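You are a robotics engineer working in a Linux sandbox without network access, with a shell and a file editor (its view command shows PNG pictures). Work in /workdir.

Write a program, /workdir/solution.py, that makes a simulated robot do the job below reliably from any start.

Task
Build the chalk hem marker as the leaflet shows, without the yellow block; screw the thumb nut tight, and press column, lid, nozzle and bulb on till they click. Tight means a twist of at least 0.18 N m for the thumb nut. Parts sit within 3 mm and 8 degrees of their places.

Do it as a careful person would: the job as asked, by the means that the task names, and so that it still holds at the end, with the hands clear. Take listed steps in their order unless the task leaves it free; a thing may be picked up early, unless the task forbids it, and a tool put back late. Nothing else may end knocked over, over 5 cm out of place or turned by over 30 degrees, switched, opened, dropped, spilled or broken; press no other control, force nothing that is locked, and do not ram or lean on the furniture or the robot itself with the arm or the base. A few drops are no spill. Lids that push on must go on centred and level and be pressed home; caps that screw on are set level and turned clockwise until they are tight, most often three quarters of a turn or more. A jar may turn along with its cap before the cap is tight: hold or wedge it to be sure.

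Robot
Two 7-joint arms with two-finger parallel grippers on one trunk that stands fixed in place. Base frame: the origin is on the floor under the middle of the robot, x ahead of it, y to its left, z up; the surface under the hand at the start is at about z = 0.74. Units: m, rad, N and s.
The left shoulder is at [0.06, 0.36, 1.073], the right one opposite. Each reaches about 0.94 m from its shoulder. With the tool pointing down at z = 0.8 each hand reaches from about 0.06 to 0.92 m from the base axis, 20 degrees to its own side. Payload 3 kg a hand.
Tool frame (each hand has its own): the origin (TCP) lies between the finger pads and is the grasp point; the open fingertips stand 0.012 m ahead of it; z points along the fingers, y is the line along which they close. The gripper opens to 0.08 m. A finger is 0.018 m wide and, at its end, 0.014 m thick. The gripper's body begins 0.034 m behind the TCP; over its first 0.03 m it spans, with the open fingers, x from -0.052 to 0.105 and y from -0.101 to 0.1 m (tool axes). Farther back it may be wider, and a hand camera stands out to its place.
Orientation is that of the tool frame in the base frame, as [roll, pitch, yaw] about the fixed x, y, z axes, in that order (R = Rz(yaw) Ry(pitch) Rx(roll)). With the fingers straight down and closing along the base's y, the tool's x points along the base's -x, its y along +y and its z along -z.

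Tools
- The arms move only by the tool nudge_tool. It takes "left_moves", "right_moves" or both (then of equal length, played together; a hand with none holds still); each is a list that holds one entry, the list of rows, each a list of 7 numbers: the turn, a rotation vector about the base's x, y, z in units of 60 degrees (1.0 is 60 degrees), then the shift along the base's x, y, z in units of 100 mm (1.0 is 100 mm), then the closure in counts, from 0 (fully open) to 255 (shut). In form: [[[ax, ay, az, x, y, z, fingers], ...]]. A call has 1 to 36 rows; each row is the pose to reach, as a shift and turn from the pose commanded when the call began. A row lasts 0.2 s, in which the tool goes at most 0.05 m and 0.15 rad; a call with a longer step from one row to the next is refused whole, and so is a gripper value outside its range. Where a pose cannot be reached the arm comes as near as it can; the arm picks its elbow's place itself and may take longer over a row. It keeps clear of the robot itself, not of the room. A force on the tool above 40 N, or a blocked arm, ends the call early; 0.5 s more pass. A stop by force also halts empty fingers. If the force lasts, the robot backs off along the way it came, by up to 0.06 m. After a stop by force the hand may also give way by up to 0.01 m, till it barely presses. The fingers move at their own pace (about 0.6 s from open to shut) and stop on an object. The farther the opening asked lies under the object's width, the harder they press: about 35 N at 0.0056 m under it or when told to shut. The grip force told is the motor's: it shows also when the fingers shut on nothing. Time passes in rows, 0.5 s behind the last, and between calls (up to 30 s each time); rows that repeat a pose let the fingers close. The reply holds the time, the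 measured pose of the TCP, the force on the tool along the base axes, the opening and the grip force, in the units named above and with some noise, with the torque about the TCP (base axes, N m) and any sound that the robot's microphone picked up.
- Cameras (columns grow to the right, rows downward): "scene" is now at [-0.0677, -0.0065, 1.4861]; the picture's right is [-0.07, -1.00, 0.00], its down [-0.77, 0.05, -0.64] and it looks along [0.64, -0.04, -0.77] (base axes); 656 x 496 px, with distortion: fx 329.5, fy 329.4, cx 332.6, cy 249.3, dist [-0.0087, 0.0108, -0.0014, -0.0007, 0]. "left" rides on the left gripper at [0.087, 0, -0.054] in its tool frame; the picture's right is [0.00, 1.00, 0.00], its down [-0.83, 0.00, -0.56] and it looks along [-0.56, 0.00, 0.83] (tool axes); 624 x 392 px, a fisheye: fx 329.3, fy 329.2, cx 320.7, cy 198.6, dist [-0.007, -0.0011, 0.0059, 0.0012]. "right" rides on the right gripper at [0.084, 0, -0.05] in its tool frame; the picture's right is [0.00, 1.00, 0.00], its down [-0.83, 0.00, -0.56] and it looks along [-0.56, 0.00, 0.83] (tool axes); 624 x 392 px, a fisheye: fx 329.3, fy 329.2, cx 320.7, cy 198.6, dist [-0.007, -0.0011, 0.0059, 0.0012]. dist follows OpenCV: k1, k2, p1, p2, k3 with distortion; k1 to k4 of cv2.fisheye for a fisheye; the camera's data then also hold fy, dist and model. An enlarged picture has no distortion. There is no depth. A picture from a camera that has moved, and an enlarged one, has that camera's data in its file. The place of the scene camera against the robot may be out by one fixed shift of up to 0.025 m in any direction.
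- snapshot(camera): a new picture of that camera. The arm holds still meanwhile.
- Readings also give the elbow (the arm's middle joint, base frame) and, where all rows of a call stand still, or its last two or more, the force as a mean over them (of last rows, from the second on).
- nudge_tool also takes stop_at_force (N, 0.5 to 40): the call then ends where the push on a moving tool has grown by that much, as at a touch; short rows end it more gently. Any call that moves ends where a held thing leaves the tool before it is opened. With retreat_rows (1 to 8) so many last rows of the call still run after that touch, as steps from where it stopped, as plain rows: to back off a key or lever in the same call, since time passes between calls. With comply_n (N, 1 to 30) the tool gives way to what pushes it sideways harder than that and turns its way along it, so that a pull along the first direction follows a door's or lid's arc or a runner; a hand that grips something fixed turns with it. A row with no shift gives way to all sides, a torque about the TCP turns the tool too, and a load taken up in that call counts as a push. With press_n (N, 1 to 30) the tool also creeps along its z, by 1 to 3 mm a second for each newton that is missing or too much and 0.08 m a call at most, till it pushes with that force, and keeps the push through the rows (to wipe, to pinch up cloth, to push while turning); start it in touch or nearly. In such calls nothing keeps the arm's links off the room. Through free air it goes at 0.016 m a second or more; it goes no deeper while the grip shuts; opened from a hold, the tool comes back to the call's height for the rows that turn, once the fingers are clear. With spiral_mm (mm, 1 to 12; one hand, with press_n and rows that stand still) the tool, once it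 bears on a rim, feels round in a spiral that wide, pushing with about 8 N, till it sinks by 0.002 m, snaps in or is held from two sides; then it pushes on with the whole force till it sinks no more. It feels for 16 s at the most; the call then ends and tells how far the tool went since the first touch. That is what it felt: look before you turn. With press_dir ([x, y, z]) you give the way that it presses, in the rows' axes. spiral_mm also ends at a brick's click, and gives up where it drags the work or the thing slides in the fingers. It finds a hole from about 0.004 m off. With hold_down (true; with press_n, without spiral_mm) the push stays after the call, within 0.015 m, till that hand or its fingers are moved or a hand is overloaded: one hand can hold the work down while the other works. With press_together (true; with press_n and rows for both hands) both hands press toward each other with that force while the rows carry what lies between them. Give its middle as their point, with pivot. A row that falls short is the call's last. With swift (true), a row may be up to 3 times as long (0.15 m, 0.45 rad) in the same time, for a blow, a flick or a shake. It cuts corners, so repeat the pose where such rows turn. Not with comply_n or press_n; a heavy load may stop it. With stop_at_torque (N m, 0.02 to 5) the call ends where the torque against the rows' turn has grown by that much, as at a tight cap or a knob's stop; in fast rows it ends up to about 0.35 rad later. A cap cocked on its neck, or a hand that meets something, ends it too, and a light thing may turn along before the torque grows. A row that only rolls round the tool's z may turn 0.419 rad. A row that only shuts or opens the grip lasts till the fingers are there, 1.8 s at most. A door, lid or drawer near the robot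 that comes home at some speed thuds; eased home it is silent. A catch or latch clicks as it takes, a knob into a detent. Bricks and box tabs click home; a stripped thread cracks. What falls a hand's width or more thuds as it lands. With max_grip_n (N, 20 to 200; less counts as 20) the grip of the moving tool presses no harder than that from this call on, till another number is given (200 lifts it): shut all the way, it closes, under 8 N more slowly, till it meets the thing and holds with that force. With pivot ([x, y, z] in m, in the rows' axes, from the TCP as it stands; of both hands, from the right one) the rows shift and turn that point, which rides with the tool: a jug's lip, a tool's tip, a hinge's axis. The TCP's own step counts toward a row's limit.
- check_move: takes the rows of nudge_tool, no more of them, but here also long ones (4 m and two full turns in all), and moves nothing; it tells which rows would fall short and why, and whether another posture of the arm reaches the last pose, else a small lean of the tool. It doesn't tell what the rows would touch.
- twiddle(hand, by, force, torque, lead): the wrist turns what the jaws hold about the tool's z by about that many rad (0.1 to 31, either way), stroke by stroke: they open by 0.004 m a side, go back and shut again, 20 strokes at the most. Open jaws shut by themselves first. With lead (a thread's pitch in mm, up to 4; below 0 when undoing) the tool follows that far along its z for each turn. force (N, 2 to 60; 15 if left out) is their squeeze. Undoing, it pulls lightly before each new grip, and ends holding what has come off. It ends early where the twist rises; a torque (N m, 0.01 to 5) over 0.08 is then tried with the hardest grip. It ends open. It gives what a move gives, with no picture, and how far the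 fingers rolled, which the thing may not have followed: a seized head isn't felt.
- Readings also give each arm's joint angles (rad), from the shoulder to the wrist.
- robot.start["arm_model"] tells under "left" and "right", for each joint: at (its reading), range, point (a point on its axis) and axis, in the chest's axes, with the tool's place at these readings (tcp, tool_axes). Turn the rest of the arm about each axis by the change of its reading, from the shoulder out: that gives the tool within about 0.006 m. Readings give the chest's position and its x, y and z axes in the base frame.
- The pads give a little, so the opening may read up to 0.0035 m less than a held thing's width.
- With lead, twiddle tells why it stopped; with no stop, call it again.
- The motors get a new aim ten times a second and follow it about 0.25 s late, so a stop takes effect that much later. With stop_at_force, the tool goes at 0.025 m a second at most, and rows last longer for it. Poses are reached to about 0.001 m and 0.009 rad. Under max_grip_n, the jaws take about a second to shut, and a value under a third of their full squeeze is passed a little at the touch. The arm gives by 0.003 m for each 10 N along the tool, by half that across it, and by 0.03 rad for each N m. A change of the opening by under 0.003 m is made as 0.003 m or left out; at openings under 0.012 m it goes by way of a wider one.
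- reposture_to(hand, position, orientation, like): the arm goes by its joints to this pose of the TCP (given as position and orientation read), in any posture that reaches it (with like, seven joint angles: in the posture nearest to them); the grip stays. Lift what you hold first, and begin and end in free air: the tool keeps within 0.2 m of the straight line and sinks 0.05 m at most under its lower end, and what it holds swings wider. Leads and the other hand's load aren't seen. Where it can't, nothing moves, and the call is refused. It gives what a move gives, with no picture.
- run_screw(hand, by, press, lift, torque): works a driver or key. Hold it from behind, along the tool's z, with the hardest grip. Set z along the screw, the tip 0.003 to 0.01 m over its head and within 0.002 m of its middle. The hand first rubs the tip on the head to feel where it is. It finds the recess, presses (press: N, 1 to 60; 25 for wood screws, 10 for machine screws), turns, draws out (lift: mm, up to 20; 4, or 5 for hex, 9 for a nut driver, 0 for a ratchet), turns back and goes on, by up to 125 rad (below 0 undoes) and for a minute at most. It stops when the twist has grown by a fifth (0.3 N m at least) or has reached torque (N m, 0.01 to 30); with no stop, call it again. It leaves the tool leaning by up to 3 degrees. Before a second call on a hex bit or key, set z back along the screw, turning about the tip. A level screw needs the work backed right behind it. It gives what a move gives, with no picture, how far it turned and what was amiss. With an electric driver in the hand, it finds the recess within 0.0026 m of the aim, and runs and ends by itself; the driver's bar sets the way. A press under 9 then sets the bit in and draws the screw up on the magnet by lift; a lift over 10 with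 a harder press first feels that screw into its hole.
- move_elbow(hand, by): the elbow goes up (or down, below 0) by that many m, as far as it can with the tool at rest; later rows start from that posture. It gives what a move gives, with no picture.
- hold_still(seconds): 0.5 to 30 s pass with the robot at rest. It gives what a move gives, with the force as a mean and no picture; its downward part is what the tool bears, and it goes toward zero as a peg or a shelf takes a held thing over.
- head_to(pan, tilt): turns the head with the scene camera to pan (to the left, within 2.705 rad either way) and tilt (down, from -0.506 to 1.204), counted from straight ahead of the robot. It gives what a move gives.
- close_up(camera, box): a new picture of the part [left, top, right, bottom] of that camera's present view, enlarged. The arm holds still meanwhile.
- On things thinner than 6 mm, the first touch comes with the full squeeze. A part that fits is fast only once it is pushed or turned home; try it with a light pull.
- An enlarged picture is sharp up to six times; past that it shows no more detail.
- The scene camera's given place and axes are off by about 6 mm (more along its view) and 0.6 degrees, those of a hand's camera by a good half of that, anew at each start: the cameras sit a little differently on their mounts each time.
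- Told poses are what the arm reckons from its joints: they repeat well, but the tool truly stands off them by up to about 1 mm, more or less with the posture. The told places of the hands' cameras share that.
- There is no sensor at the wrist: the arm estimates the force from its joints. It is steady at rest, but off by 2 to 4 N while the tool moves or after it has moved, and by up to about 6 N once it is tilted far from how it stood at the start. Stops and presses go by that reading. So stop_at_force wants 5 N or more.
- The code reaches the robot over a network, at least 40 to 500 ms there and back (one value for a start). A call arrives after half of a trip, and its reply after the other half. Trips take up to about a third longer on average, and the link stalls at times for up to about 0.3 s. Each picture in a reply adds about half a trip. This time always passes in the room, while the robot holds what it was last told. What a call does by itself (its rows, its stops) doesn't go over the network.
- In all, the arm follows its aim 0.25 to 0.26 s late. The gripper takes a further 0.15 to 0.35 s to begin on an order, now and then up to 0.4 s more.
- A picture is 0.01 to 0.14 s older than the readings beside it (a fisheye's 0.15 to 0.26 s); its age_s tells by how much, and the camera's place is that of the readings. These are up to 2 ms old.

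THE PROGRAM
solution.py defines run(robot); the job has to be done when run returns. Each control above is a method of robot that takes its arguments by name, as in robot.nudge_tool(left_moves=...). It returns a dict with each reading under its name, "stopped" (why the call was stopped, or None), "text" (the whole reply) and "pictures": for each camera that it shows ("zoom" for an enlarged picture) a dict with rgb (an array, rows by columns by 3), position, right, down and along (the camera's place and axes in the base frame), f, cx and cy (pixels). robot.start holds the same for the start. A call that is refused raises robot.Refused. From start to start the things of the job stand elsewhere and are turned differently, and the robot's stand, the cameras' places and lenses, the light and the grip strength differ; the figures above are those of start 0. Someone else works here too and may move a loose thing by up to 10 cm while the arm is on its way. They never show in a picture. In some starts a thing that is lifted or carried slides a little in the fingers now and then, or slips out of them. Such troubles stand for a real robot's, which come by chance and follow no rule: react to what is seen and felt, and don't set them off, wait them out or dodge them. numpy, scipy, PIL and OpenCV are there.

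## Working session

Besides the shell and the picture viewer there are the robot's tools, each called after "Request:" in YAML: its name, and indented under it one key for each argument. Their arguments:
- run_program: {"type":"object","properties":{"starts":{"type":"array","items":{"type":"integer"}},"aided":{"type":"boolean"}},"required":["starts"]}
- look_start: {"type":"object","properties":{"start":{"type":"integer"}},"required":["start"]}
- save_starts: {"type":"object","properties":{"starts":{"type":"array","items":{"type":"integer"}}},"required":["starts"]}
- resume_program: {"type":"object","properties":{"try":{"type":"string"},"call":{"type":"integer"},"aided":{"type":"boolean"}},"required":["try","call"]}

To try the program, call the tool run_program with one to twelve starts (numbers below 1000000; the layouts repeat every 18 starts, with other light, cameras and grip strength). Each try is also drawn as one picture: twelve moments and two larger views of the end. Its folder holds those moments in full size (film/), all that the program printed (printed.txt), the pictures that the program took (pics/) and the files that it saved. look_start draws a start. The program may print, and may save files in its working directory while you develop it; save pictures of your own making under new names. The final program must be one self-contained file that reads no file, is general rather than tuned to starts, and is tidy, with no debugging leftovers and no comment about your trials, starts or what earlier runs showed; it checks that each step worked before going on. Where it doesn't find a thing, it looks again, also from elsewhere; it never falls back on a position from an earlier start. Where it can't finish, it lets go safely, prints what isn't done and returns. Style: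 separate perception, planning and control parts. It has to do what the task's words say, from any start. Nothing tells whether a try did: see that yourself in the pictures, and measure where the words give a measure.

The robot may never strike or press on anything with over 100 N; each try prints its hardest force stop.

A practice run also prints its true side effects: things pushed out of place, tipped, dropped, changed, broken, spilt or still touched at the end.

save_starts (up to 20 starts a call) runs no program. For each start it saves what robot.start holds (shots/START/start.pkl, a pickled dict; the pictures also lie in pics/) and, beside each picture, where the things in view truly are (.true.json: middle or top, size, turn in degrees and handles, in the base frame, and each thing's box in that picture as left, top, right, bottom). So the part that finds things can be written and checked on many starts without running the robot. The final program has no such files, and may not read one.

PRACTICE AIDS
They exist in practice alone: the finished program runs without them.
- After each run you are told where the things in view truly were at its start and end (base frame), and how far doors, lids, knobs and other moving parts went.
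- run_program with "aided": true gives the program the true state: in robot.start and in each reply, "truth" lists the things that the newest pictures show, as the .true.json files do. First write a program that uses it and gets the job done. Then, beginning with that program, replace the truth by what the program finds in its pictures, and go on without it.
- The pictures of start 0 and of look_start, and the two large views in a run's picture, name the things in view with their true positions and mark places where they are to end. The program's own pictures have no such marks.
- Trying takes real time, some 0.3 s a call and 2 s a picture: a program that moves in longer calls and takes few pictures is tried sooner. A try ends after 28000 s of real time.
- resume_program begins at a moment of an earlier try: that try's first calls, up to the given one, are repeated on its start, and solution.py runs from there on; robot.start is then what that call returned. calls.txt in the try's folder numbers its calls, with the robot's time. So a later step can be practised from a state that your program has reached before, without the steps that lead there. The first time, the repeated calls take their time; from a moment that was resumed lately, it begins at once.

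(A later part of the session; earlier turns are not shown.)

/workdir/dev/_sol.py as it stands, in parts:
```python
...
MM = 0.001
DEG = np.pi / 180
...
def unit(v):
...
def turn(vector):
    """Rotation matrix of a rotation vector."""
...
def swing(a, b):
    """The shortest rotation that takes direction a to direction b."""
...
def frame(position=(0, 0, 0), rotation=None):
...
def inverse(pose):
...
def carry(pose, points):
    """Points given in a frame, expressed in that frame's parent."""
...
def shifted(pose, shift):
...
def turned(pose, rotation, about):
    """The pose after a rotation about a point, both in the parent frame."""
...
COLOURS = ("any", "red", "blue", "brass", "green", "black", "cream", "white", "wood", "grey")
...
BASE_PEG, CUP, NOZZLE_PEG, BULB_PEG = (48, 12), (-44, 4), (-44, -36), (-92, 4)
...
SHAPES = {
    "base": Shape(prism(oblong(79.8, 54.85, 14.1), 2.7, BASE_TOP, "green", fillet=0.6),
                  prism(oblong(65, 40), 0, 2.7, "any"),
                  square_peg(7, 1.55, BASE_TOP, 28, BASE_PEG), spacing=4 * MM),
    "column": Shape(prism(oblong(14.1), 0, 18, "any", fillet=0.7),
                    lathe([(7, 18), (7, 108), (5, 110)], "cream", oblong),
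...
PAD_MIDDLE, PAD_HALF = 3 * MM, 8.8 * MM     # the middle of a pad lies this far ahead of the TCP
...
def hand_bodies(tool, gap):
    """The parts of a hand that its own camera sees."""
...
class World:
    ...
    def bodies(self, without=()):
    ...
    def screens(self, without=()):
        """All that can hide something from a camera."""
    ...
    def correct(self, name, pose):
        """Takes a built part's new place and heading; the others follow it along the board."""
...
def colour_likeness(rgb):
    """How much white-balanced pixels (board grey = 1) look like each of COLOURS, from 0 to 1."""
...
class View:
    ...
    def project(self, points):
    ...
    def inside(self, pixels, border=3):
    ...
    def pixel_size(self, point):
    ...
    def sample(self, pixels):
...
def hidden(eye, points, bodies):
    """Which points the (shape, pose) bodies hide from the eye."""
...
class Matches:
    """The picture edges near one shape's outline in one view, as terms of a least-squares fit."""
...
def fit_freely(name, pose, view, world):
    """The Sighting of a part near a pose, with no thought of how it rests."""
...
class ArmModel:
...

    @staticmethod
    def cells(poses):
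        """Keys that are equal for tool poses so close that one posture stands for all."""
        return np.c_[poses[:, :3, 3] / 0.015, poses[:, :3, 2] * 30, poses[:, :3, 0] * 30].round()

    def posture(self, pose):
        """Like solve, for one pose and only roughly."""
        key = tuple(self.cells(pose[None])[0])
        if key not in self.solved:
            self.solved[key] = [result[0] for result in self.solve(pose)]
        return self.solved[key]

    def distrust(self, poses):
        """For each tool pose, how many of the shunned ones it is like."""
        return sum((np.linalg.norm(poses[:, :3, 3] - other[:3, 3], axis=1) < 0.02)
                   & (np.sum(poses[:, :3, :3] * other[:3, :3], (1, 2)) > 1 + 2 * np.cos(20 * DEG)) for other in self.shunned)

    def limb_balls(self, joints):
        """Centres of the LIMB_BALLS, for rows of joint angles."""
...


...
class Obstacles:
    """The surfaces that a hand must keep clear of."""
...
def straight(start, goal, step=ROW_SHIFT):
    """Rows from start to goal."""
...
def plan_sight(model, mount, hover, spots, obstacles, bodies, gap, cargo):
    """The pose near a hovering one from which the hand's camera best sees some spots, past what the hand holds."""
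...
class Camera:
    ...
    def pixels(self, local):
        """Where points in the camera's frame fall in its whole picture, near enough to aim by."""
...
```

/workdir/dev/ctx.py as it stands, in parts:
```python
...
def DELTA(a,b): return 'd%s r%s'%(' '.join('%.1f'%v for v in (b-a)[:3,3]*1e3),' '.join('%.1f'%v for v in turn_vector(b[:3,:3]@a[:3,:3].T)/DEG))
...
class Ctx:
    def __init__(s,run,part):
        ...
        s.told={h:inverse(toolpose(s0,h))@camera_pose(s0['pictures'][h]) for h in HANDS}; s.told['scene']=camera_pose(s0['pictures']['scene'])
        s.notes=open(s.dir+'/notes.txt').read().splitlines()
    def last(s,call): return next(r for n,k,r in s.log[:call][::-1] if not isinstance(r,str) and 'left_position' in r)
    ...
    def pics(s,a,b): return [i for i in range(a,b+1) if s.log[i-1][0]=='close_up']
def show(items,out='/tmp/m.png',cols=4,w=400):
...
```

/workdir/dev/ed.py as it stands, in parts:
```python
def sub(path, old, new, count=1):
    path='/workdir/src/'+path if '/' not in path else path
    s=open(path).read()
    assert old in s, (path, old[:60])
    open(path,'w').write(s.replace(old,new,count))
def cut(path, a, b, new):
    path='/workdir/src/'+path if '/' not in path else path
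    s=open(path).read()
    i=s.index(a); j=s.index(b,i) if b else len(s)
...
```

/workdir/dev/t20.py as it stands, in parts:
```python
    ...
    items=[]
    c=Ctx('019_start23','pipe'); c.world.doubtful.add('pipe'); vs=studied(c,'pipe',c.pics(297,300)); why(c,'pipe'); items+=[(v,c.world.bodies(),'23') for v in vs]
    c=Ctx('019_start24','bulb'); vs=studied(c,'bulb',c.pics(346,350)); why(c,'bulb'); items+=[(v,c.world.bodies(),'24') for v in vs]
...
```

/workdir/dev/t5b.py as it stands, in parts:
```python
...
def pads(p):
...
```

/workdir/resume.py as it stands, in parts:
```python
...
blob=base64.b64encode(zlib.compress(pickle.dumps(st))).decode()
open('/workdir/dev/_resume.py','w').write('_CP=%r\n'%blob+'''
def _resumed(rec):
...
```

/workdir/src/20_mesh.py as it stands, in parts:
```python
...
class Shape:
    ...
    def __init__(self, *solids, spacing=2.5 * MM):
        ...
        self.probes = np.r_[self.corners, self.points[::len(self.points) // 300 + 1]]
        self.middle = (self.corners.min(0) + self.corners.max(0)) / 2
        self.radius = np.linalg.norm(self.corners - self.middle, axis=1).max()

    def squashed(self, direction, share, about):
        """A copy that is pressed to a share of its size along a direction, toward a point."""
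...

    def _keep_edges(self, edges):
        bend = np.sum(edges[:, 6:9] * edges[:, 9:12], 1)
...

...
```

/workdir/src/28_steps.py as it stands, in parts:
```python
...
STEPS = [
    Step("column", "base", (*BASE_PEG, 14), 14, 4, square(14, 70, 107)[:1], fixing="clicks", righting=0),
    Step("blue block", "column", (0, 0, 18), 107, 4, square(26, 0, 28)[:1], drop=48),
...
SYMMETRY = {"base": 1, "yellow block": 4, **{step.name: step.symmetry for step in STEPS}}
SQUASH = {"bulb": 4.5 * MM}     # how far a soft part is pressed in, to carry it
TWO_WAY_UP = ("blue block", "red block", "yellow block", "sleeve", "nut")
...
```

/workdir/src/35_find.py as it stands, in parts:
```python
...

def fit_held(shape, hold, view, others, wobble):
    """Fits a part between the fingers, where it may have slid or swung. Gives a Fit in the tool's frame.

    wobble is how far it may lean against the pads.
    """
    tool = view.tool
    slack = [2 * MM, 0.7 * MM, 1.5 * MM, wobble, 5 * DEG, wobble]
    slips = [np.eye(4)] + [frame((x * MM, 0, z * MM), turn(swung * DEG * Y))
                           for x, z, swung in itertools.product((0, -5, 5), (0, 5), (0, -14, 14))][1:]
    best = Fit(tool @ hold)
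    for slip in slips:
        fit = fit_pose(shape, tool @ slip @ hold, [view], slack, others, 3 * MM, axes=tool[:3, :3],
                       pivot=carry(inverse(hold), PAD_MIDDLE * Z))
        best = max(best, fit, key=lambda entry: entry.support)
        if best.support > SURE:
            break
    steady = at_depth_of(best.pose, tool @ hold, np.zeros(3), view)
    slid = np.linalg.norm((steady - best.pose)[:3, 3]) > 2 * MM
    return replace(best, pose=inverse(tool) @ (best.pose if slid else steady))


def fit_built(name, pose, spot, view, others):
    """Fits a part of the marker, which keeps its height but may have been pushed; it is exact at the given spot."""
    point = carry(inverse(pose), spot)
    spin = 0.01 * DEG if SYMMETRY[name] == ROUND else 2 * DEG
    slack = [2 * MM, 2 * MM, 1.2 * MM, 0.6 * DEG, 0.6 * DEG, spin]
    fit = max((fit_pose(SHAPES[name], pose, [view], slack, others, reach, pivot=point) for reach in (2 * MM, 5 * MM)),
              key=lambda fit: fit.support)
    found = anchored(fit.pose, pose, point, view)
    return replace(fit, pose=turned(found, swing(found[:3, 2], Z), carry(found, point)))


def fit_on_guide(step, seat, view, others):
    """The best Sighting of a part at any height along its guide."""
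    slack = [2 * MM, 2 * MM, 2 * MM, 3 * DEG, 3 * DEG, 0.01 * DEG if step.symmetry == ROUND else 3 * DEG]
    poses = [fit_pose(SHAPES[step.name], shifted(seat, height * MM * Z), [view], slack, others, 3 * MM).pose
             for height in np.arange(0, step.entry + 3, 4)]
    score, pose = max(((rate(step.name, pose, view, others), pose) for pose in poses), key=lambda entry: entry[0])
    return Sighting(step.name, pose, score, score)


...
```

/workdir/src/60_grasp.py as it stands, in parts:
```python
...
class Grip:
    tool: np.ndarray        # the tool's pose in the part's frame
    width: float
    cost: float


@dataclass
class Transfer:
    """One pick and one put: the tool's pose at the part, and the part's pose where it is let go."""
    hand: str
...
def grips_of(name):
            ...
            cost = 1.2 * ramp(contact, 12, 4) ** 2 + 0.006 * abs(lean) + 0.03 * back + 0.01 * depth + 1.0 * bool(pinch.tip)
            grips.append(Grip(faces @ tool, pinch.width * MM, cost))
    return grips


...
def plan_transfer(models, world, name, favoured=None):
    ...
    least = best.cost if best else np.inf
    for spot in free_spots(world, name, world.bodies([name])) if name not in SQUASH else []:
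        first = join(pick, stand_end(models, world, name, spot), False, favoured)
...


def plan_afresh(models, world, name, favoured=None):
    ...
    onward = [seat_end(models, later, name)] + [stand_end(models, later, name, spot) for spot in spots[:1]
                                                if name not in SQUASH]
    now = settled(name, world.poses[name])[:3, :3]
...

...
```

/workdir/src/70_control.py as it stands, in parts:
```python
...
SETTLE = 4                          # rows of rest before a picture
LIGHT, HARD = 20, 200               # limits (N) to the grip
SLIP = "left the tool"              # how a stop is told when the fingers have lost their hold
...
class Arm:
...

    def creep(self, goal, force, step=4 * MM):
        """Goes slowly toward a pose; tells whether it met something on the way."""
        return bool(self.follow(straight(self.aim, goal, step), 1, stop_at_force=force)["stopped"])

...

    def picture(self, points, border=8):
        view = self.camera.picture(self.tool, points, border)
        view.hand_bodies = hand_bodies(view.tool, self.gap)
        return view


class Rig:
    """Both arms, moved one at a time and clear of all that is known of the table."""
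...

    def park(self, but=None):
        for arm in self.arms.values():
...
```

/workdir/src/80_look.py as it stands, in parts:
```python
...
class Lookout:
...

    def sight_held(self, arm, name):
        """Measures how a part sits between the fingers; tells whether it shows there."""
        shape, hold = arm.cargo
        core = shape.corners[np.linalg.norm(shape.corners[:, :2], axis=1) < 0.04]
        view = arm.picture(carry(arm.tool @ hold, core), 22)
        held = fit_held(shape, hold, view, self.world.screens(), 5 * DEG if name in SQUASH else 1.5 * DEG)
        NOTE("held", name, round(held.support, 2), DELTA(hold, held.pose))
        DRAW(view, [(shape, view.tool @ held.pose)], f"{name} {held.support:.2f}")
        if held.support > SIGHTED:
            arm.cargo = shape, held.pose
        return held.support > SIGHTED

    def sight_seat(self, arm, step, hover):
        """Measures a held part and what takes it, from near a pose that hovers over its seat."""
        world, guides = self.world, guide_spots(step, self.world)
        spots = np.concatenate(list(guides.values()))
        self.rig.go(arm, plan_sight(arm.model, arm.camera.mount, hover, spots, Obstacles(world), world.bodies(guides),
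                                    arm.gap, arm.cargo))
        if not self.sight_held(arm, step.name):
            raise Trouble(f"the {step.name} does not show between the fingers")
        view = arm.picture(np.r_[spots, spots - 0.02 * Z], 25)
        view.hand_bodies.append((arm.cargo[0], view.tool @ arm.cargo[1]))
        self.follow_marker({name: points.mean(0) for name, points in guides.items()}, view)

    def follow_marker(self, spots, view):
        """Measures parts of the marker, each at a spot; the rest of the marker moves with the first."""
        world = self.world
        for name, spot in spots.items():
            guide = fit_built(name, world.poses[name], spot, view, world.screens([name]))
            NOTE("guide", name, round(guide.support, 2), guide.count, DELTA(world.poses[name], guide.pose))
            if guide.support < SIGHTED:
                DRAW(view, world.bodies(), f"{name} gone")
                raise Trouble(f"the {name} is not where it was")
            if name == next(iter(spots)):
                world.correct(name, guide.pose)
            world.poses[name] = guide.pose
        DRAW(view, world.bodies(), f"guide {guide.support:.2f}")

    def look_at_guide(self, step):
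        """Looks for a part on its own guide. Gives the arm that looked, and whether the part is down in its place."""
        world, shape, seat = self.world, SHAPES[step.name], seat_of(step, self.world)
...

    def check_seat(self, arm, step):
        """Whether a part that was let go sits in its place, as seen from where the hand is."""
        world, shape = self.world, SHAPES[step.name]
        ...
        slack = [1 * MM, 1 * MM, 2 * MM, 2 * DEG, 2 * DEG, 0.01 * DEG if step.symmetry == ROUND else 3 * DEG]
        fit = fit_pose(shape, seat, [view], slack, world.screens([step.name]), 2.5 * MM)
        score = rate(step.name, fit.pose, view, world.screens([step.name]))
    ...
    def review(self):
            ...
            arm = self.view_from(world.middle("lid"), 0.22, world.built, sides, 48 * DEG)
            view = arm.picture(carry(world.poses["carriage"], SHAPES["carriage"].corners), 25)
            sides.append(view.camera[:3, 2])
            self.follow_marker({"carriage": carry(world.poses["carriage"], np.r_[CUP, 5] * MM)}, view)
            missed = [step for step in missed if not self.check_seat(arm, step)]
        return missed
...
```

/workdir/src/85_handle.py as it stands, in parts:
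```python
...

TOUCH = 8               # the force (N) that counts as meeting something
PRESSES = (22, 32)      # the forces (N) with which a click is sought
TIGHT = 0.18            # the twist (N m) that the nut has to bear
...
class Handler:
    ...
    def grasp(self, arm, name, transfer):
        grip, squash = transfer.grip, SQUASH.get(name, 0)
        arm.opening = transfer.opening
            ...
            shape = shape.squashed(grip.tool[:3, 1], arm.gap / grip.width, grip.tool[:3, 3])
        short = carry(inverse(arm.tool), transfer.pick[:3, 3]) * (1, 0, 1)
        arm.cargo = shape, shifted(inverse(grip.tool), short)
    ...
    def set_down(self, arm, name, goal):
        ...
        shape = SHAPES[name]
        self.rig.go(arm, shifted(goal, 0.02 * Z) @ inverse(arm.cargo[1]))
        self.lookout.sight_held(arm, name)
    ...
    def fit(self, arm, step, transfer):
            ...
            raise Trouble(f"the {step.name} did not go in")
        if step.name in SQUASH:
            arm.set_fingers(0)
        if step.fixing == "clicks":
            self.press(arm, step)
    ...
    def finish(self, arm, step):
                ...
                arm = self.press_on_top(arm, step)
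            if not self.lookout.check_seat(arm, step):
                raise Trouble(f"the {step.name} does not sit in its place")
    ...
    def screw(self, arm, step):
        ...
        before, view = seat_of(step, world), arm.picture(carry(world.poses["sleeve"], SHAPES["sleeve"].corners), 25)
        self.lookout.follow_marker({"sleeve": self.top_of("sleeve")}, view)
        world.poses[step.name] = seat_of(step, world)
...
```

View /tmp/m.png

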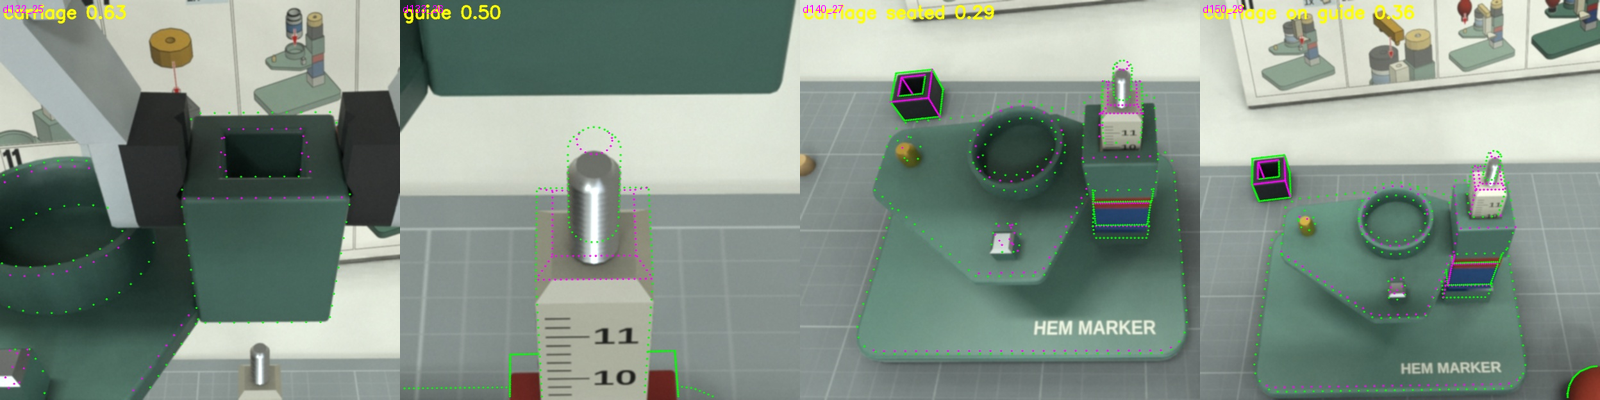

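```bash
cd /workdir; cp -r src /tmp/src_019; cat > /tmp/e1.py <<'EOF'
import sys; sys.path.insert(0,'/workdir/dev')
from ed import *
# ---- bulb: full grip
sub('28_steps.py','SQUASH = {"bulb": 4.5 * MM}     # how far a soft part is pressed in, to carry it','SOFT = ("bulb",)')
sub('28_steps.py','square(14, 70, 107)[:1]','square(14, 70, 101)[:1]')
sub('60_grasp.py','''    width: float
    cost: float


@dataclass
class Transfer''','''    width: float
    cost: float
    give: float             # by how much less than the width the shut fingers may be apart


@dataclass
class Transfer''')
sub('60_grasp.py','grips.append(Grip(faces @ tool, pinch.width * MM, cost))','grips.append(Grip(faces @ tool, pinch.width * MM, cost, (16 if name in SOFT else 3) * MM))')
sub('60_grasp.py','if name not in SQUASH else []','if name not in SOFT else []')
sub('60_grasp.py','if name not in SQUASH]','if name not in SOFT]')
cut('85_handle.py','        grip, squash = transfer.grip','        short = carry','''        grip = transfer.grip
        arm.opening = transfer.opening
        arm.glide(backed(transfer.pick, BACK_OFF - 0.01), 0.02)
        blocked = arm.creep(transfer.pick, TOUCH) and not arm.near(transfer.pick, 2 * MM)
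        if not blocked:
            arm.set_fingers(0)
        NOTE("grasp", name, blocked, arm.gap, arm.reading("finger_force"), DELTA(transfer.pick, arm.tool))
        if blocked or not arm.gripping or not -grip.give < arm.gap - grip.width < 2 * MM:
            self.release(arm, transfer.opening, backed(arm.aim, BACK_OFF))
            arm.model.shunned.append(transfer.pick)
            self.world.doubtful.add(name)
            raise Trouble(f"the fingers did not close on the {name}")
        shape = SHAPES[name]
        if name in SOFT:
            shape = shape.squashed(grip.tool[:3, 1], arm.gap / grip.width, grip.tool[:3, 3])
''')
sub('85_handle.py','''        if step.name in SQUASH:
            arm.set_fingers(0)
''','')
# ---- joined shapes
sub('20_mesh.py','''    def _keep_edges(self, edges):''','''    @staticmethod
    def joined(bodies):
        """One shape of several (shape, pose) bodies, to fit them to a picture together."""
        whole = copy.copy(bodies[0][0])
        for name in ("triangles", "edge_ends", "corners"):
            setattr(whole, name, np.concatenate([carry(pose, getattr(shape, name)) for shape, pose in bodies]))
        for name in ("normals", "edge_normals"):
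            setattr(whole, name, np.concatenate([getattr(shape, name) @ pose[:3, :3].T for shape, pose in bodies]))
        for name in ("edge_colours", "edge_convex", "edge_fillet", "edge_crease"):
            setattr(whole, name, np.concatenate([getattr(shape, name) for shape, _ in bodies]))
        whole._measure()
        return whole

    def _measure(self):
        self.middle = (self.corners.min(0) + self.corners.max(0)) / 2
        self.radius = np.linalg.norm(self.corners - self.middle, axis=1).max()

    def _keep_edges(self, edges):''')
sub('20_mesh.py','''        self.middle = (self.corners.min(0) + self.corners.max(0)) / 2
        self.radius = np.linalg.norm(self.corners - self.middle, axis=1).max()

    def squashed''','''        self._measure()

    def squashed''')
open('/workdir/src/30_fit.py','a').write('''def fit_from_starts(shape, starts, view, slack, others, reach=3 * MM, enough=0.8, **options):
    """The best Fit from (pose, handicap) starts, which are tried in turn till one has enough support."""
    best, worth = None, -1
    for pose, handicap in starts:
        fit = fit_pose(shape, pose, [view], slack, others, reach, **options)
        if fit.support - handicap > worth:
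            best, worth = fit, fit.support - handicap
        if worth > enough:
            break
    return best


''')
cut('35_find.py','def fit_held(','def fit_on_guide(','''def fit_held(shape, hold, view, others, wobble):
    """Fits a part between the fingers, where it may have slid or swung. Gives a Fit in the tool's frame.

    wobble is how far it may lean against the pads.
    """
    tool = view.tool
    slack = [2 * MM, 0.7 * MM, 1.5 * MM, wobble, 5 * DEG, wobble]
    down = -tool[2, :3] * (1, 0, 1)
    slips = [(down * drop + aside * X, swung) for drop in (0, 5, 10, 16, 22) for aside in (0, -5, 5)
             for swung in (0, -14, 14) if drop <= 5 or not aside]
    starts = sorted(((tool @ frame(slide * MM, turn(swung * DEG * Y)) @ hold, 0.005 * (np.linalg.norm(slide) + abs(swung)))
                     for slide, swung in slips), key=lambda start: start[1])
    best = fit_from_starts(shape, starts, view, slack, others, enough=0.72, axes=tool[:3, :3],
                           pivot=carry(inverse(hold), PAD_MIDDLE * Z))
    steady = at_depth_of(best.pose, tool @ hold, np.zeros(3), view)
    slid = np.linalg.norm((steady - best.pose)[:3, 3]) > 2 * MM
    return replace(best, pose=inverse(tool) @ (best.pose if slid else steady))


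def pushed(pose, view, steps):
    """Starts for fitting a thing that may have been pushed by some of these steps (mm) along the board."""
    ahead = unit(np.cross(Z, view.camera[:3, 0]))
    shifts = [sign * step * way for step in steps for way in (ahead, np.cross(Z, ahead)) for sign in (1, -1)]
    return [(shifted(pose, shift * MM), 0.01 * np.linalg.norm(shift)) for shift in [0 * Z] + shifts]


def fit_built(name, pose, spot, view, others):
    """Fits a part of the marker, which keeps its height but may have been pushed; it is exact at the given spot."""
    point = carry(inverse(pose), spot)
    spin = 0.01 * DEG if SYMMETRY[name] == ROUND else 2 * DEG
    slack = [2 * MM, 2 * MM, 1.2 * MM, 0.6 * DEG, 0.6 * DEG, spin]
    fit = fit_from_starts(SHAPES[name], pushed(pose, view, (2.5, 5)), view, slack, others, 2 * MM, pivot=point)
    found = anchored(fit.pose, pose, point, view)
    return replace(fit, pose=turned(found, swing(found[:3, 2], Z), carry(found, point)))


def fit_marker(view, world):
    """Fits all that is built as one thing that may have been pushed and turned. Gives a Fit of the base."""
    base = world.poses["base"]
    whole = Shape.joined([(SHAPES[name], inverse(base) @ world.poses[name]) for name in world.built])
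    starts = pushed(base, view, (6,)) + [(base @ frame(rotation=turn(yaw * DEG * Z)), 0.05) for yaw in (-7, 7)]
    slack = [5 * MM, 5 * MM, 0.5 * MM, 0.2 * DEG, 0.2 * DEG, 6 * DEG]
    return fit_from_starts(whole, starts, view, slack, world.screens(world.built), 6 * MM, 0.7)


''')
cut('80_look.py','    def sight_held(','    def check_seat(','''    def sight_held(self, arm, name):
        """Measures how a part sits between the fingers; tells whether it shows there."""
        shape, hold = arm.cargo
        core = shape.corners[np.linalg.norm(shape.corners[:, :2], axis=1) < 0.04]
        view = arm.picture(carry(arm.tool @ hold, core), 22)
        forms = [shape] + [SHAPES[name]] * (shape is not SHAPES[name])
        held, shape = max(((fit_held(form, hold, view, self.world.screens(), (5 if name in SOFT else 1.5) * DEG), form)
                           for form in forms), key=lambda entry: entry[0].support)
        NOTE("held", name, round(held.support, 2), DELTA(hold, held.pose), shape is SHAPES[name], "gap", arm.gap)
        DRAW(view, [(shape, view.tool @ held.pose)], f"{name} {held.support:.2f}")
        if held.support > SIGHTED:
            arm.cargo = shape, held.pose
        return held.support > SIGHTED

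    def sight_seat(self, arm, step, hover):
        """Measures a held part and what takes it, from near a pose that hovers over its seat."""
        world, guides = self.world, guide_spots(step, self.world)
        spots = np.concatenate(list(guides.values()))
        pose = plan_sight(arm.model, arm.camera.mount, hover, spots, Obstacles(world), world.bodies(guides), arm.gap, arm.cargo)
        self.rig.lower_to(arm, pose)
        if not self.sight_held(arm, step.name):
            raise Trouble(f"the {step.name} does not show between the fingers")
        view = arm.picture(np.r_[spots, spots - 0.02 * Z], 25)
        self.follow_marker(arm, {name: points.mean(0) for name, points in guides.items()}, view)

    def find_marker(self, arm):
        """Measures where the marker stands as a whole, as seen from where the hand is."""
        world = self.world
        view = arm.picture(np.concatenate([carry(world.poses[name], SHAPES[name].corners) for name in world.built]), 15)
        fit = fit_marker(view, world)
        NOTE("marker", round(fit.support, 2), fit.count, DELTA(world.poses["base"], fit.pose))
        if fit.support > SIGHTED:
            world.correct("base", fit.pose)
        DRAW(view, world.bodies(), f"marker {fit.support:.2f}")

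    def follow_marker(self, arm, spots, view):
        """Measures parts of the marker, each at a spot; the rest of the marker moves with the first."""
        world = self.world
        for name, spot in spots.items():
            guide = fit_built(name, world.poses[name], spot, view, world.screens([name]))
            if guide.support < 0.5:
                self.find_marker(arm)
                guide = fit_built(name, world.poses[name], spot, view, world.screens([name]))
            NOTE("guide", name, round(guide.support, 2), guide.count, DELTA(world.poses[name], guide.pose))
            if guide.support < SIGHTED:
                DRAW(view, world.bodies(), f"{name} gone")
                raise Trouble(f"the {name} is not where it was")
            if name == next(iter(spots)):
                world.correct(name, guide.pose)
            world.poses[name] = guide.pose
        DRAW(view, world.bodies(), f"guide {guide.support:.2f}")

    def view_guide(self, step):
        """Takes a hand to where it sees a step's guide, and measures the marker from there; gives its arm."""
        shape, half = SHAPES[step.name], step.entry * MM / 2
        arm = self.view_from(carry(seat_of(step, self.world), shape.middle + half * Z), 0.13 + shape.radius + half,
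                             [step.name, step.on], slant=40 * DEG)
        self.find_marker(arm)
        return arm

    def look_at_guide(self, step):
        """Looks for a part on its own guide. Gives the arm that looked, and whether the part is down in its place."""
        world, shape, arm = self.world, SHAPES[step.name], self.view_guide(step)
        seat = seat_of(step, world)
        view = arm.picture(np.r_[carry(seat, shape.corners), carry(seat, shape.corners + step.entry * MM * Z)], 25)
        sighting = fit_on_guide(step, seat, view, world.screens([step.name]))
        NOTE("on guide", round(sighting.score, 2), DELTA(seat, sighting.pose))
        DRAW(view, world.bodies([step.name]) + [(shape, sighting.pose)], f"{step.name} on guide {sighting.score:.2f}")
        if sighting.score < SIGHTED:
            return arm, False
        seated = (sighting.pose - seat)[2, 3] < step.reach - step.drop * MM + 1.5 * MM
        world.poses[step.name] = shifted(sighting.pose, (seat - sighting.pose)[2, 3] * seated * Z)
        world.doubtful.discard(step.name)
        return arm, seated

    def confirm(self, arm, step):
        """Whether a part that was let go sits in its place; if it does not seem to, it is looked at from elsewhere."""
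        if self.check_seat(arm, step):
            return True
        arm = self.view_guide(step)
        self.world.poses[step.name] = seat_of(step, self.world)
        return self.check_seat(arm, step)

''')
sub('80_look.py','''        """Whether a part that was let go sits in its place, as seen from where the hand is."""''','''        """Whether a part sits in its place, as seen from where the hand is."""''')
sub('80_look.py','''fit = fit_pose(shape, seat, [view], slack, world.screens([step.name]), 2.5 * MM)''','''fit = fit_from_starts(shape, pushed(seat, view, (2.5,)), view, slack, world.screens([step.name]), 2.5 * MM, 0.7)''')
sub('80_look.py','''            view = arm.picture(carry(world.poses["carriage"], SHAPES["carriage"].corners), 25)
            sides.append(view.camera[:3, 2])
            self.follow_marker({"carriage": carry(world.poses["carriage"], np.r_[CUP, 5] * MM)}, view)
''','''            sides.append((arm.tool @ arm.camera.mount)[:3, 2])
            self.find_marker(arm)
''')
sub('85_handle.py','self.lookout.check_seat(arm, step)','self.lookout.confirm(arm, step)')
sub('85_handle.py','self.lookout.follow_marker({"sleeve"','self.lookout.follow_marker(arm, {"sleeve"')
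sub('85_handle.py','self.rig.go(arm, shifted(goal, 0.02 * Z) @ inverse(arm.cargo[1]))','self.rig.lower_to(arm, shifted(goal, 0.02 * Z) @ inverse(arm.cargo[1]))')
sub('70_control.py','''        view.hand_bodies = hand_bodies(view.tool, self.gap)
        return view
''','''        view.hand_bodies = hand_bodies(view.tool, self.gap)
        if self.cargo and not of_cargo:
            view.hand_bodies.append((self.cargo[0], view.tool @ self.cargo[1]))
        return view
''')
sub('70_control.py','    def picture(self, points, border=8):\n        view = self.camera','    def picture(self, points, border=8, of_cargo=False):\n        view = self.camera')
sub('80_look.py','view = arm.picture(carry(arm.tool @ hold, core), 22)','view = arm.picture(carry(arm.tool @ hold, core), 22, of_cargo=True)')
sub('70_control.py','''    def park(self, but=None):''','''    def lower_to(self, arm, goal):
        """Like go; the last stretch is made slowly and from above, as a held part may have slid down."""
        self.park(but=arm)
        if not arm.near(goal, 0.07, 0.05):
            self.travel(arm, shifted(goal, 0.018 * Z), 2, 3 * MM)
        else:
            self.travel(arm, shifted(goal, max((arm.aim - goal)[2, 3], 0) * Z), 2, 3 * MM)
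        arm.creep(goal, TOUCH, settle=SETTLE)

    def park(self, but=None):''')
sub('70_control.py','''    def creep(self, goal, force, step=4 * MM):''','''    def creep(self, goal, force, step=4 * MM, settle=1):''')
sub('70_control.py','straight(self.aim, goal, step), 1, stop_at_force=force','straight(self.aim, goal, step), settle, stop_at_force=force')
sub('85_handle.py','TOUCH = 8               # the force (N) that counts as meeting something\n','')
sub('70_control.py','LIGHT, HARD = 20','TOUCH = 8                           # the force (N) that counts as meeting something\nLIGHT, HARD = 20')
EOF
python3 /tmp/e1.py; tail -c 300 src/30_fit.py | head -5; grep -n "SQUASH" src/*.py; ls dev | tr '\n' ' '; cat build.sh; cat dev/logs.py | head -40
```

```text
"
    best, worth = None, -1
    for pose, handicap in starts:
        fit = fit_pose(shape, pose, [view], slack, others, reach, **options)
        if fit.support - handicap > worth:
_resume.py _sol.py a.png b.png b1.pkl b2.pkl b3.pkl bundle.py bundle2.py c.png ctx.py ed.py fake.py ins.py lg.py lib0.py logs.py m0.png m1.png m2.png mont.py o1.txt o2.txt parts.py pm.py replay.py scenes.pkl sv.py t.py t1.py t10.py t11.py t12.py t13.py t14.py t15.py t16.py t17.py t18.py t19.py t2.py t20.py t3.py t4.py t5.py t5b.py t6.py t7.py t8.py t9.py tail.py tmp tools.py tr.py undefined.py worlds.pkl x_elbow.py x_gather.py x_nut.py x_parts.py x_probe.py #!/bin/bash
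# build.sh [extra files...] -> solution.py  (no args: final)
cd /workdir; cat src/*.py "$@" > solution.py; python3 -c "import ast;ast.parse(open('solution.py').read())"
from tools import *
from scipy.spatial.transform import Rotation as _R
def read(run):
    """-> start, log, zooms (list of dict(cam,pic,last,call))"""
    run=run if run.startswith('/') else '/workdir/runs/'+run
    s,log=pickle.load(open(run+'/log.pkl','rb'))
    files=sorted(glob.glob(run+'/pics/*_zoom.png')); Z=[]; last=s
    for i,(n,k,r) in enumerate(log):
        if isinstance(r,str): continue
        if 'left_position' in r: last=r
        if n=='close_up':
            p=r['pictures']['zoom']
            if len(Z)<len(files): p['rgb']=cv2.imread(files[len(Z)])[...,::-1].copy()
            Z.append(dict(cam=k['camera'],pic=p,last=last,call=i,box=k['box']))
    return s,log,Z
def toolpose(r,h):
    T=np.eye(4); T[:3,3]=r[h+'_position']; T[:3,:3]=_R.from_euler('xyz',r[h+'_orientation']).as_matrix(); return T
def truth_of(n):
    t={}
    for f in sorted(glob.glob('/workdir/shots/%d/pics/*.true.json'%(n%18))):
        d=json.load(open(f)); d=d if isinstance(d,list) else d.get('things',d)
        for o in d: t[o['name']]=o
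    return t
```

```bash
cd /workdir; export OMP_NUM_THREADS=1 OPENBLAS_NUM_THREADS=1; cat > /tmp/e2.py <<'EOF'
import sys; sys.path.insert(0,'/workdir/dev')
from ed import *
cut('70_control.py','        self.park(but=arm)\n        if not arm.near(goal, 0.07','        arm.creep(goal, TOUCH','''        self.park(but=arm)
        self.travel(arm, shifted(goal, 0.018 * Z), 2, 3 * MM)
''')
EOF
python3 /tmp/e2.py; cat dev/tools.py | head -30; grep -n "study lid\|inspect lid" runs/019_*/notes.txt | cut -c1-150 | sed 's#runs/019_start##; s#/notes.txt##'; grep -n "study pipe" runs/019_start25/notes.txt | cut -c1-170; cat dev/t19.py
```

```text
import sys,glob,pickle,json,time
sys.path.insert(0,'/workdir/dev')
def load(upto=99):
    src=''.join(open(f).read() for f in sorted(glob.glob('/workdir/src/*.py')) if int(f.split('/')[-1][:2])<=upto)
    open('/workdir/dev/_sol.py','w').write(src)
    import importlib,_sol
    return importlib.reload(_sol)
import numpy as np, cv2
def campose(p):
    R=np.array([p['right'],p['down'],p['along']],float).T
    u,_,v=np.linalg.svd(R); T=np.eye(4); T[:3,:3]=u@v; T[:3,3]=p['position']; return T
def overlay(S,view,bodies,scale=1,crop=True,raw=None,count=500):
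    im=np.clip(view.image if raw is None else raw,0,255).astype(np.uint8)
    im=cv2.resize(im,None,fx=scale,fy=scale,interpolation=cv2.INTER_CUBIC); P=[]
    for i,(sh,T) in enumerate(bodies):
        l=S.outline(sh,T,view,[b for j,b in enumerate(bodies) if j!=i],count=count)
        for p,r in zip(l.pixels,l.rim):
            q=(p+0.5)*scale-0.5; P.append(q)
            cv2.circle(im,(int(q[0]*16),int(q[1]*16)),10,(0,255,0) if r else (255,0,255),-1,cv2.LINE_AA,4)
    if crop and P:
        P=np.array(P); c=(P.min(0)+P.max(0))/2; h=(P.max(0)-P.min(0)).max()/2+15
        x0,y0=np.maximum(c-h,0).astype(int); im=im[y0:int(c[1]+h),x0:int(c[0]+h)]
    return im
def sheet(ims,out,cols=3,w=500,labels=None):
    rows=(len(ims)+cols-1)//cols; M=np.zeros((rows*w,cols*w,3),np.uint8)
    for k,i in enumerate(ims):
        s=w/max(i.shape[:2]); i=cv2.resize(np.ascontiguousarray(i),None,fx=s,fy=s,interpolation=cv2.INTER_AREA if s<1 else cv2.INTER_CUBIC)[:w,:w]
        i=np.ascontiguousarray(i[::-1,::-1])
        if labels: cv2.putText(i,str(labels[k]),(3,14),0,0.45,(255,255,0),1,cv2.LINE_AA)
        M[(k//cols)*w:(k//cols)*w+i.shape[0],(k%cols)*w:(k%cols)*w+i.shape[1]]=i
19:99:[260] inspect lid (0.86, array([1.9, 0.1, 0.2]), 0.0)
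20:88:[228] inspect lid (0.79, array([-0.3,  0. ,  0.1]), 0.2)
22:90:[235] inspect lid (0.86, array([ 1.8, -1.7, -0. ]), 0.1)
23:93:[244] study lid [[(0.23, 0), (0.81, 0)]] d-0.3 -0.2 -0.4 r0.1 0.2 -0.6
23:95:[246] inspect lid (0.37, array([0.2, 0.5, 0.4]), 0.1)
24:103:[279] inspect lid (0.91, array([ 0.4, -0.1,  0.2]), 0.2)
25:86:[226] inspect lid (0.86, array([ 2.8, -0.3, -0.3]), 0.3)
26:94:[248] study lid [[(0.29, 0), (0.48, 0)]] d0.3 0.3 -0.1 r0.1 0.0 -0.2
26:98:[266] study lid [[(0.79, 0), (0.81, 0)], [(0.81, 0), (0.79, 0)]] d0.5 -0.2 -0.1 r-0.1 -0.2 1.1
26:100:[270] inspect lid (0.46, array([0.5, 0.2, 0.1]), 0.1)
28:135:[364] study lid [[(0.66, 0), (0.82, 0)], [(0.66, 0), (0.82, 0)]] d0.2 -0.0 -0.3 r0.0 0.2 -0.7
28:137:[366] inspect lid (0.79, array([ 0.1,  0.1, -0.1]), 0.1)
29:108:[297] study lid [[(0.23, 0), (0.6, 0)]] d0.2 0.1 0.2 r-0.1 0.3 1.7
29:110:[299] inspect lid (0.8, array([-0.1, -0.1, -0. ]), 0.1)
30:84:[217] inspect lid (0.78, array([ 2.4, -0.6,  1.5]), 0.1)
33:109:[283] inspect lid (0.87, array([ 1.9, -0.6,  0.6]), 0.2)
112:[284] study pipe [[(0.65, 87), (0.42, 87)], [(0.46, 159), (0.63, 170)]] d0.3 1.6 -1.5 r-11.3 2.6 -3.8
116:[299] study pipe [[(0.71, 70), (0.53, 70)], [(0.59, 110), (0.71, 109)]] d-1.2 0.8 -1.6 r-0.9 -0.1 1.0
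120:[315] study pipe [[(0.66, 157), (0.56, 154)], [(0.59, 110), (0.73, 108)]] d-1.1 0.9 -1.3 r-1.6 -0.2 0.6
124:[332] study pipe [[(0.66, 156), (0.55, 154)], [(0.41, 103), (0.69, 90)]] d-1.0 -0.8 0.8 r1.3 -2.3 0.6
128:[349] study pipe [[(0.61, 113), (0.72, 109)], [(0.59, 110), (0.72, 109)]] d-1.5 0.5 -0.0 r-3.6 -2.6 0.1
132:[365] study pipe [[(0.93, 23), (0.9, 23)], [(0.93, 23), (0.9, 23)]] d-0.3 0.2 -0.7 r0.4 -0.3 0.7
from ctx import *
c=Ctx('019_start25','pipe'); w=c.world; items=[]
print(w.middle('pipe'),w.poses['pipe'][:3,2], w.off_board(w.middle('pipe')))
for call in c.pics(280,284)+c.pics(295,299):
    v=c.view(call); t0=time.time(); s=locate('pipe',v,w)
    # truth-like guess
    best=None
    for yaw in (98,278):
      for tilt in (14,-14):
        R=turn(yaw*DEG*Z)@turn(tilt*DEG*X); P=frame(np.array((0.462,-0.262,0.755))-R@SHAPES['pipe'].middle,R)
        f=fit_freely('pipe',P,v,w)
        if best is None or f.score>best.score: best=f
    print(call,'located',s and (round(s.score,2),round(angle_between(s.pose[:3,2],Z)/DEG)),'truth',round(best.score,2),round(angle_between(best.pose[:3,2],Z)/DEG),best.middle.round(3),'poise',poise('pipe',[best.pose],w).round(2),'%.1fs'%(time.time()-t0))
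    items+=[(v,[(SHAPES['pipe'],s.pose)],'loc %d'%call),(v,[(SHAPES['pipe'],best.pose)],'truth')]
show(items)
```

```bash
cd /workdir/dev; export OMP_NUM_THREADS=1 OPENBLAS_NUM_THREADS=1; cat > t21.py <<'EOF'
from ctx import *
items=[]
def parts(name,pose,view,others):
    shape = SHAPES[name]
    size = view.pixel_size(carry(pose, shape.middle))
    matches = Matches(shape, pose, view, others, max(3.0, 0.6 * MM / size))
    eye = view.camera[:3, 3]
    pick = np.flatnonzero((np.sum(shape.point_normals * unit(carry(inverse(pose), eye) - shape.points), 1) > 0.2)& (shape.point_colours > 0))
    points = carry(pose, shape.points[pick] + 0.3 * MM * shape.point_normals[pick]); pixels = view.project(points)
    seen = view.inside(pixels) & ~hidden(eye, points, [(shape, pose), *others, *view.hand_bodies])
    rgb=view.sample(pixels[seen][None]) / view.grey
    lk=colour_likeness(rgb)[0][:,COLOURS.index('black')]
    line = matches.line; beside = line.pixels + line.normals * max(2.5, 1.5 * MM / size)
    b=view.sample(beside[line.rim][None]) / view.grey
    return 'sup %.2f fill %.2f spill %.2f inside v %s beside v %s'%(matches.support(pose, max(1.0, 0.2 * MM / size)).mean(),lk.mean(),colour_likeness(b)[0][:,COLOURS.index('black')].mean(),np.percentile(rgb.max(2),[10,50,90]).round(2),np.percentile(b.max(2),[10,50,90]).round(2))
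for run,a,b in (('019_start23',240,246),('019_start26',244,248),('019_start26',270,270),('019_start29',293,297)):
    c=Ctx(run,'lid'); w=c.world
    for call in c.pics(a,b):
        v=c.view(call); f=fit_freely('lid',w.poses['lid'],v,w)
        print(run,call,round(f.score,2),parts('lid',f.pose,v,w.screens(['lid'])),v.grey.round())
        items.append((v,[(SHAPES['lid'],f.pose)],'%s %d %.2f'%(run[-2:],call,f.score)))
show(items,w=300)
EOF
python3 t21.py
```

```text
019_start23 241 0.23 sup 0.80 fill 1.00 spill 0.57 inside v [0.2  0.27 0.37] beside v [0.07 0.49 0.74] [127. 131. 125.]
019_start23 244 0.82 sup 0.83 fill 0.97 spill 0.45 inside v [0.15 0.24 0.3 ] beside v [0.36 0.72 1.24] [127. 131. 125.]
019_start23 246 0.4 sup 0.86 fill 0.98 spill 0.35 inside v [0.18 0.29 0.36] beside v [0.3  0.63 0.92] [127. 131. 125.]
019_start26 245 0.28 sup 0.79 fill 0.99 spill 0.45 inside v [0.25 0.31 0.38] beside v [0.04 0.58 0.83] [110. 116. 116.]
019_start26 248 0.49 sup 0.81 fill 0.56 spill 0.36 inside v [0.17 0.57 0.7 ] beside v [0.39 0.75 0.92] [110. 116. 116.]
019_start26 270 0.46 sup 0.91 fill 0.98 spill 0.51 inside v [0.16 0.38 0.48] beside v [0.32 0.6  0.74] [110. 116. 116.]Traceback (most recent call last):
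  File "/workdir/dev/t21.py", line 20, in <module>
    print(run,call,round(f.score,2),parts('lid',f.pose,v,w.screens(['lid'])),v.grey.round())
                                    ~~~~~^^^^^^^^^^^^^^^^^^^^^^^^^^^^^^^^^^^
  File "/workdir/dev/t21.py", line 11, in parts
    rgb=view.sample(pixels[seen][None]) / view.grey
        ~~~~~~~~~~~^^^^^^^^^^^^^^^^^^^^
  File "/workdir/dev/_sol.py", line 572, in sample
    return cv2.remap(self.image, pixels[..., 0], pixels[..., 1], cv2.INTER_LINEAR,
           ~~~~~~~~~^^^^^^^^^^^^^^^^^^^^^^^^^^^^^^^^^^^^^^^^^^^^^^^^^^^^^^^^^^^^^^
                     borderMode=cv2.BORDER_REPLICATE)
                     ^^^^^^^^^^^^^^^^^^^^^^^^^^^^^^^^
cv2.error: OpenCV(4.12.0) /io/opencv/modules/imgproc/src/imgwarp.cpp:1703: error: (-215:Assertion failed) !_map1.empty() in function 'remap'
```

View /tmp/m.png

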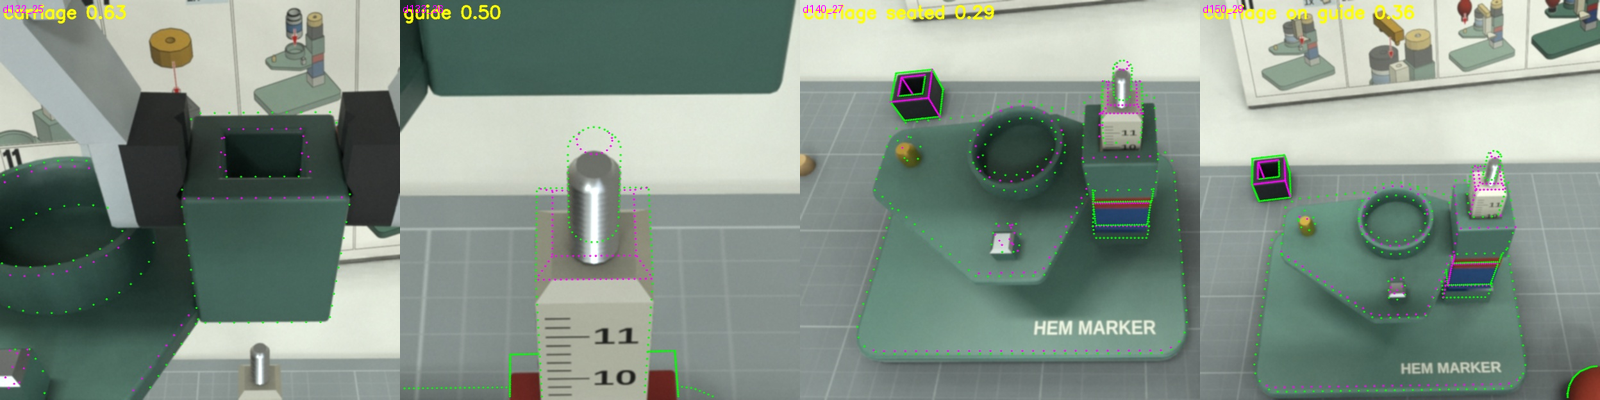

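```bash
cd /workdir/dev; for f in t1 t2 t3 t4 t5 t5b t6 t7 t8 t9 t10 t11 t12 t13 t14 t15 t16 t17 t18 sv; do echo "$f: $(sed -n 2,3p $f.py | tr '\n' ' ' | cut -c1-150)"; done; cat t15.py | head -40
```

```text
t1: s,log=pickle.load(open('../runs/004_start0/log.pkl','rb')) N={'jar lid':'lid','feed pipe':'pipe','chalk jar':'jar','chalk sieve':'sieve','fan nozzle':
t2: from t1 import log,N,init M['jar'][1].update(b0=12,b1=26,s=33,r=15.5,n=13,i=10.2) 
t3: from t1 import log,N,init M['base'][1].update(y=15) 
t4: S=load(50) from _sol import * 
t5: def pads(p):     out=[] 
t5b: def pads(p):     out=[] 
t6: ims=[];out={} for n in range(18): 
t7: from multiprocessing import Pool NAMES={'hem marker base':'base','blue gauge block':'blue block','red gauge block':'red block','yellow gauge block':'y
t8: S=load(60) from _sol import * 
t9: from bundle2 import * from pm import M 
t10: S=load(60) from _sol import * 
t11: S=load(60) from _sol import * 
t12: S=load(60) from _sol import * 
t13: import importlib.util src=open('/workdir/solution.py').read().split('# ---- development only ----')[0] 
t14: np.set_printoptions(linewidth=200,legacy='1.25',suppress=True) def hook(m): 
t15: S=load(60) from _sol import * 
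t16: models,w=setup(11,'pipe'); name='pipe' print([r[2].round(2) for r in attitudes(name)]) 
t17: S=load(60) from _sol import * 
t18: from multiprocessing import Pool def job(n): 
sv: S=load(49) from _sol import * 
from logs import *
S=load(60)
from _sol import *
np.set_printoptions(linewidth=200,legacy='1.25',suppress=True)
W=pickle.load(open('worlds.pkl','rb'))
def setup(n,name):
    st=pickle.load(open('/workdir/shots/%d/start.pkl'%n,'rb'))
    models={h:ArmModel(st['arm_model'][h],np.array(st['chest position'])) for h in HANDS}
    w=World(W[n][0]); w.poses.update(W[n][1])
    for step in STEPS:
        if step.name==name: break
        w.poses[step.name]=seat_of(step,w); w.built.append(step.name)
    return models,w
if __name__=='__main__':
  for a in sys.argv[1:]:
    n,name=a.split(':'); n=int(n); name=[k for k in STEP_OF if k.startswith(name)][0]
    models,w=setup(n,name); pose=w.poses[name]
    print('==',n,name,'mid',w.middle(name).round(3),'in board',carry(inverse(w.board),w.middle(name)).round(3),'z',pose[:3,2].round(2),'y',pose[:3,1].round(2),'low',(carry(pose,SHAPES[name].corners)[:,2]).min().round(4),'base',w.middle('base').round(2))
    own=carry(pose,SHAPES[name].points)
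    print('  near',{o:round(cKDTree(carry(w.poses[o],SHAPES[o].points)).query(own)[0].min()*1e3) for o in w.poses if o!=name and cKDTree(carry(w.poses[o],SHAPES[o].points)).query(own)[0].min()<0.06})
    pick=pick_end(models,w,name,pose); seat=seat_end(models,w,name)
    for h in HANDS:
        fin=[g for g in range(len(pick.grips)) if np.isfinite(pick.bounds[h][g].min())]
        ok=[g for g in fin if pick.best(h,g,20)]
        oks=[g for g in range(len(pick.grips)) if np.isfinite(seat.bounds[h][g].min()) and seat.best(h,g,20)]
        lean=lambda g:round(angle_between(pick.grips[g].tool[:3,2],-Z)/DEG)
        print('  ',h,'bounds ok',len(fin),'of',len(pick.grips),'pick ok',len(ok),sorted({lean(g) for g in ok}),'seat ok',sorted({lean(g) for g in oks}),'both',len(set(ok)&set(oks)))
        if fin and not ok:
            ob=Obstacles(w,[name]); R=[]
            for g in fin:
                for k in np.flatnonzero(np.isfinite(pick.bounds[h][g])):
                    T=pick.tools[g,k]; R.append((*np.min([ob.room(backed(T,d),pick.grips[g].width+0.006)[:2] for d in (0,.015,.035,.055)],0),ob.limb_room(models[h],models[h].posture(T)[0]),lean(g)))
            R=np.array(R); R[:,:3]*=1e3; print('     best',R[np.argsort(-np.min(R[:,:3]-(1.2,1.5,15),1))[:3]].round(1).tolist())
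```

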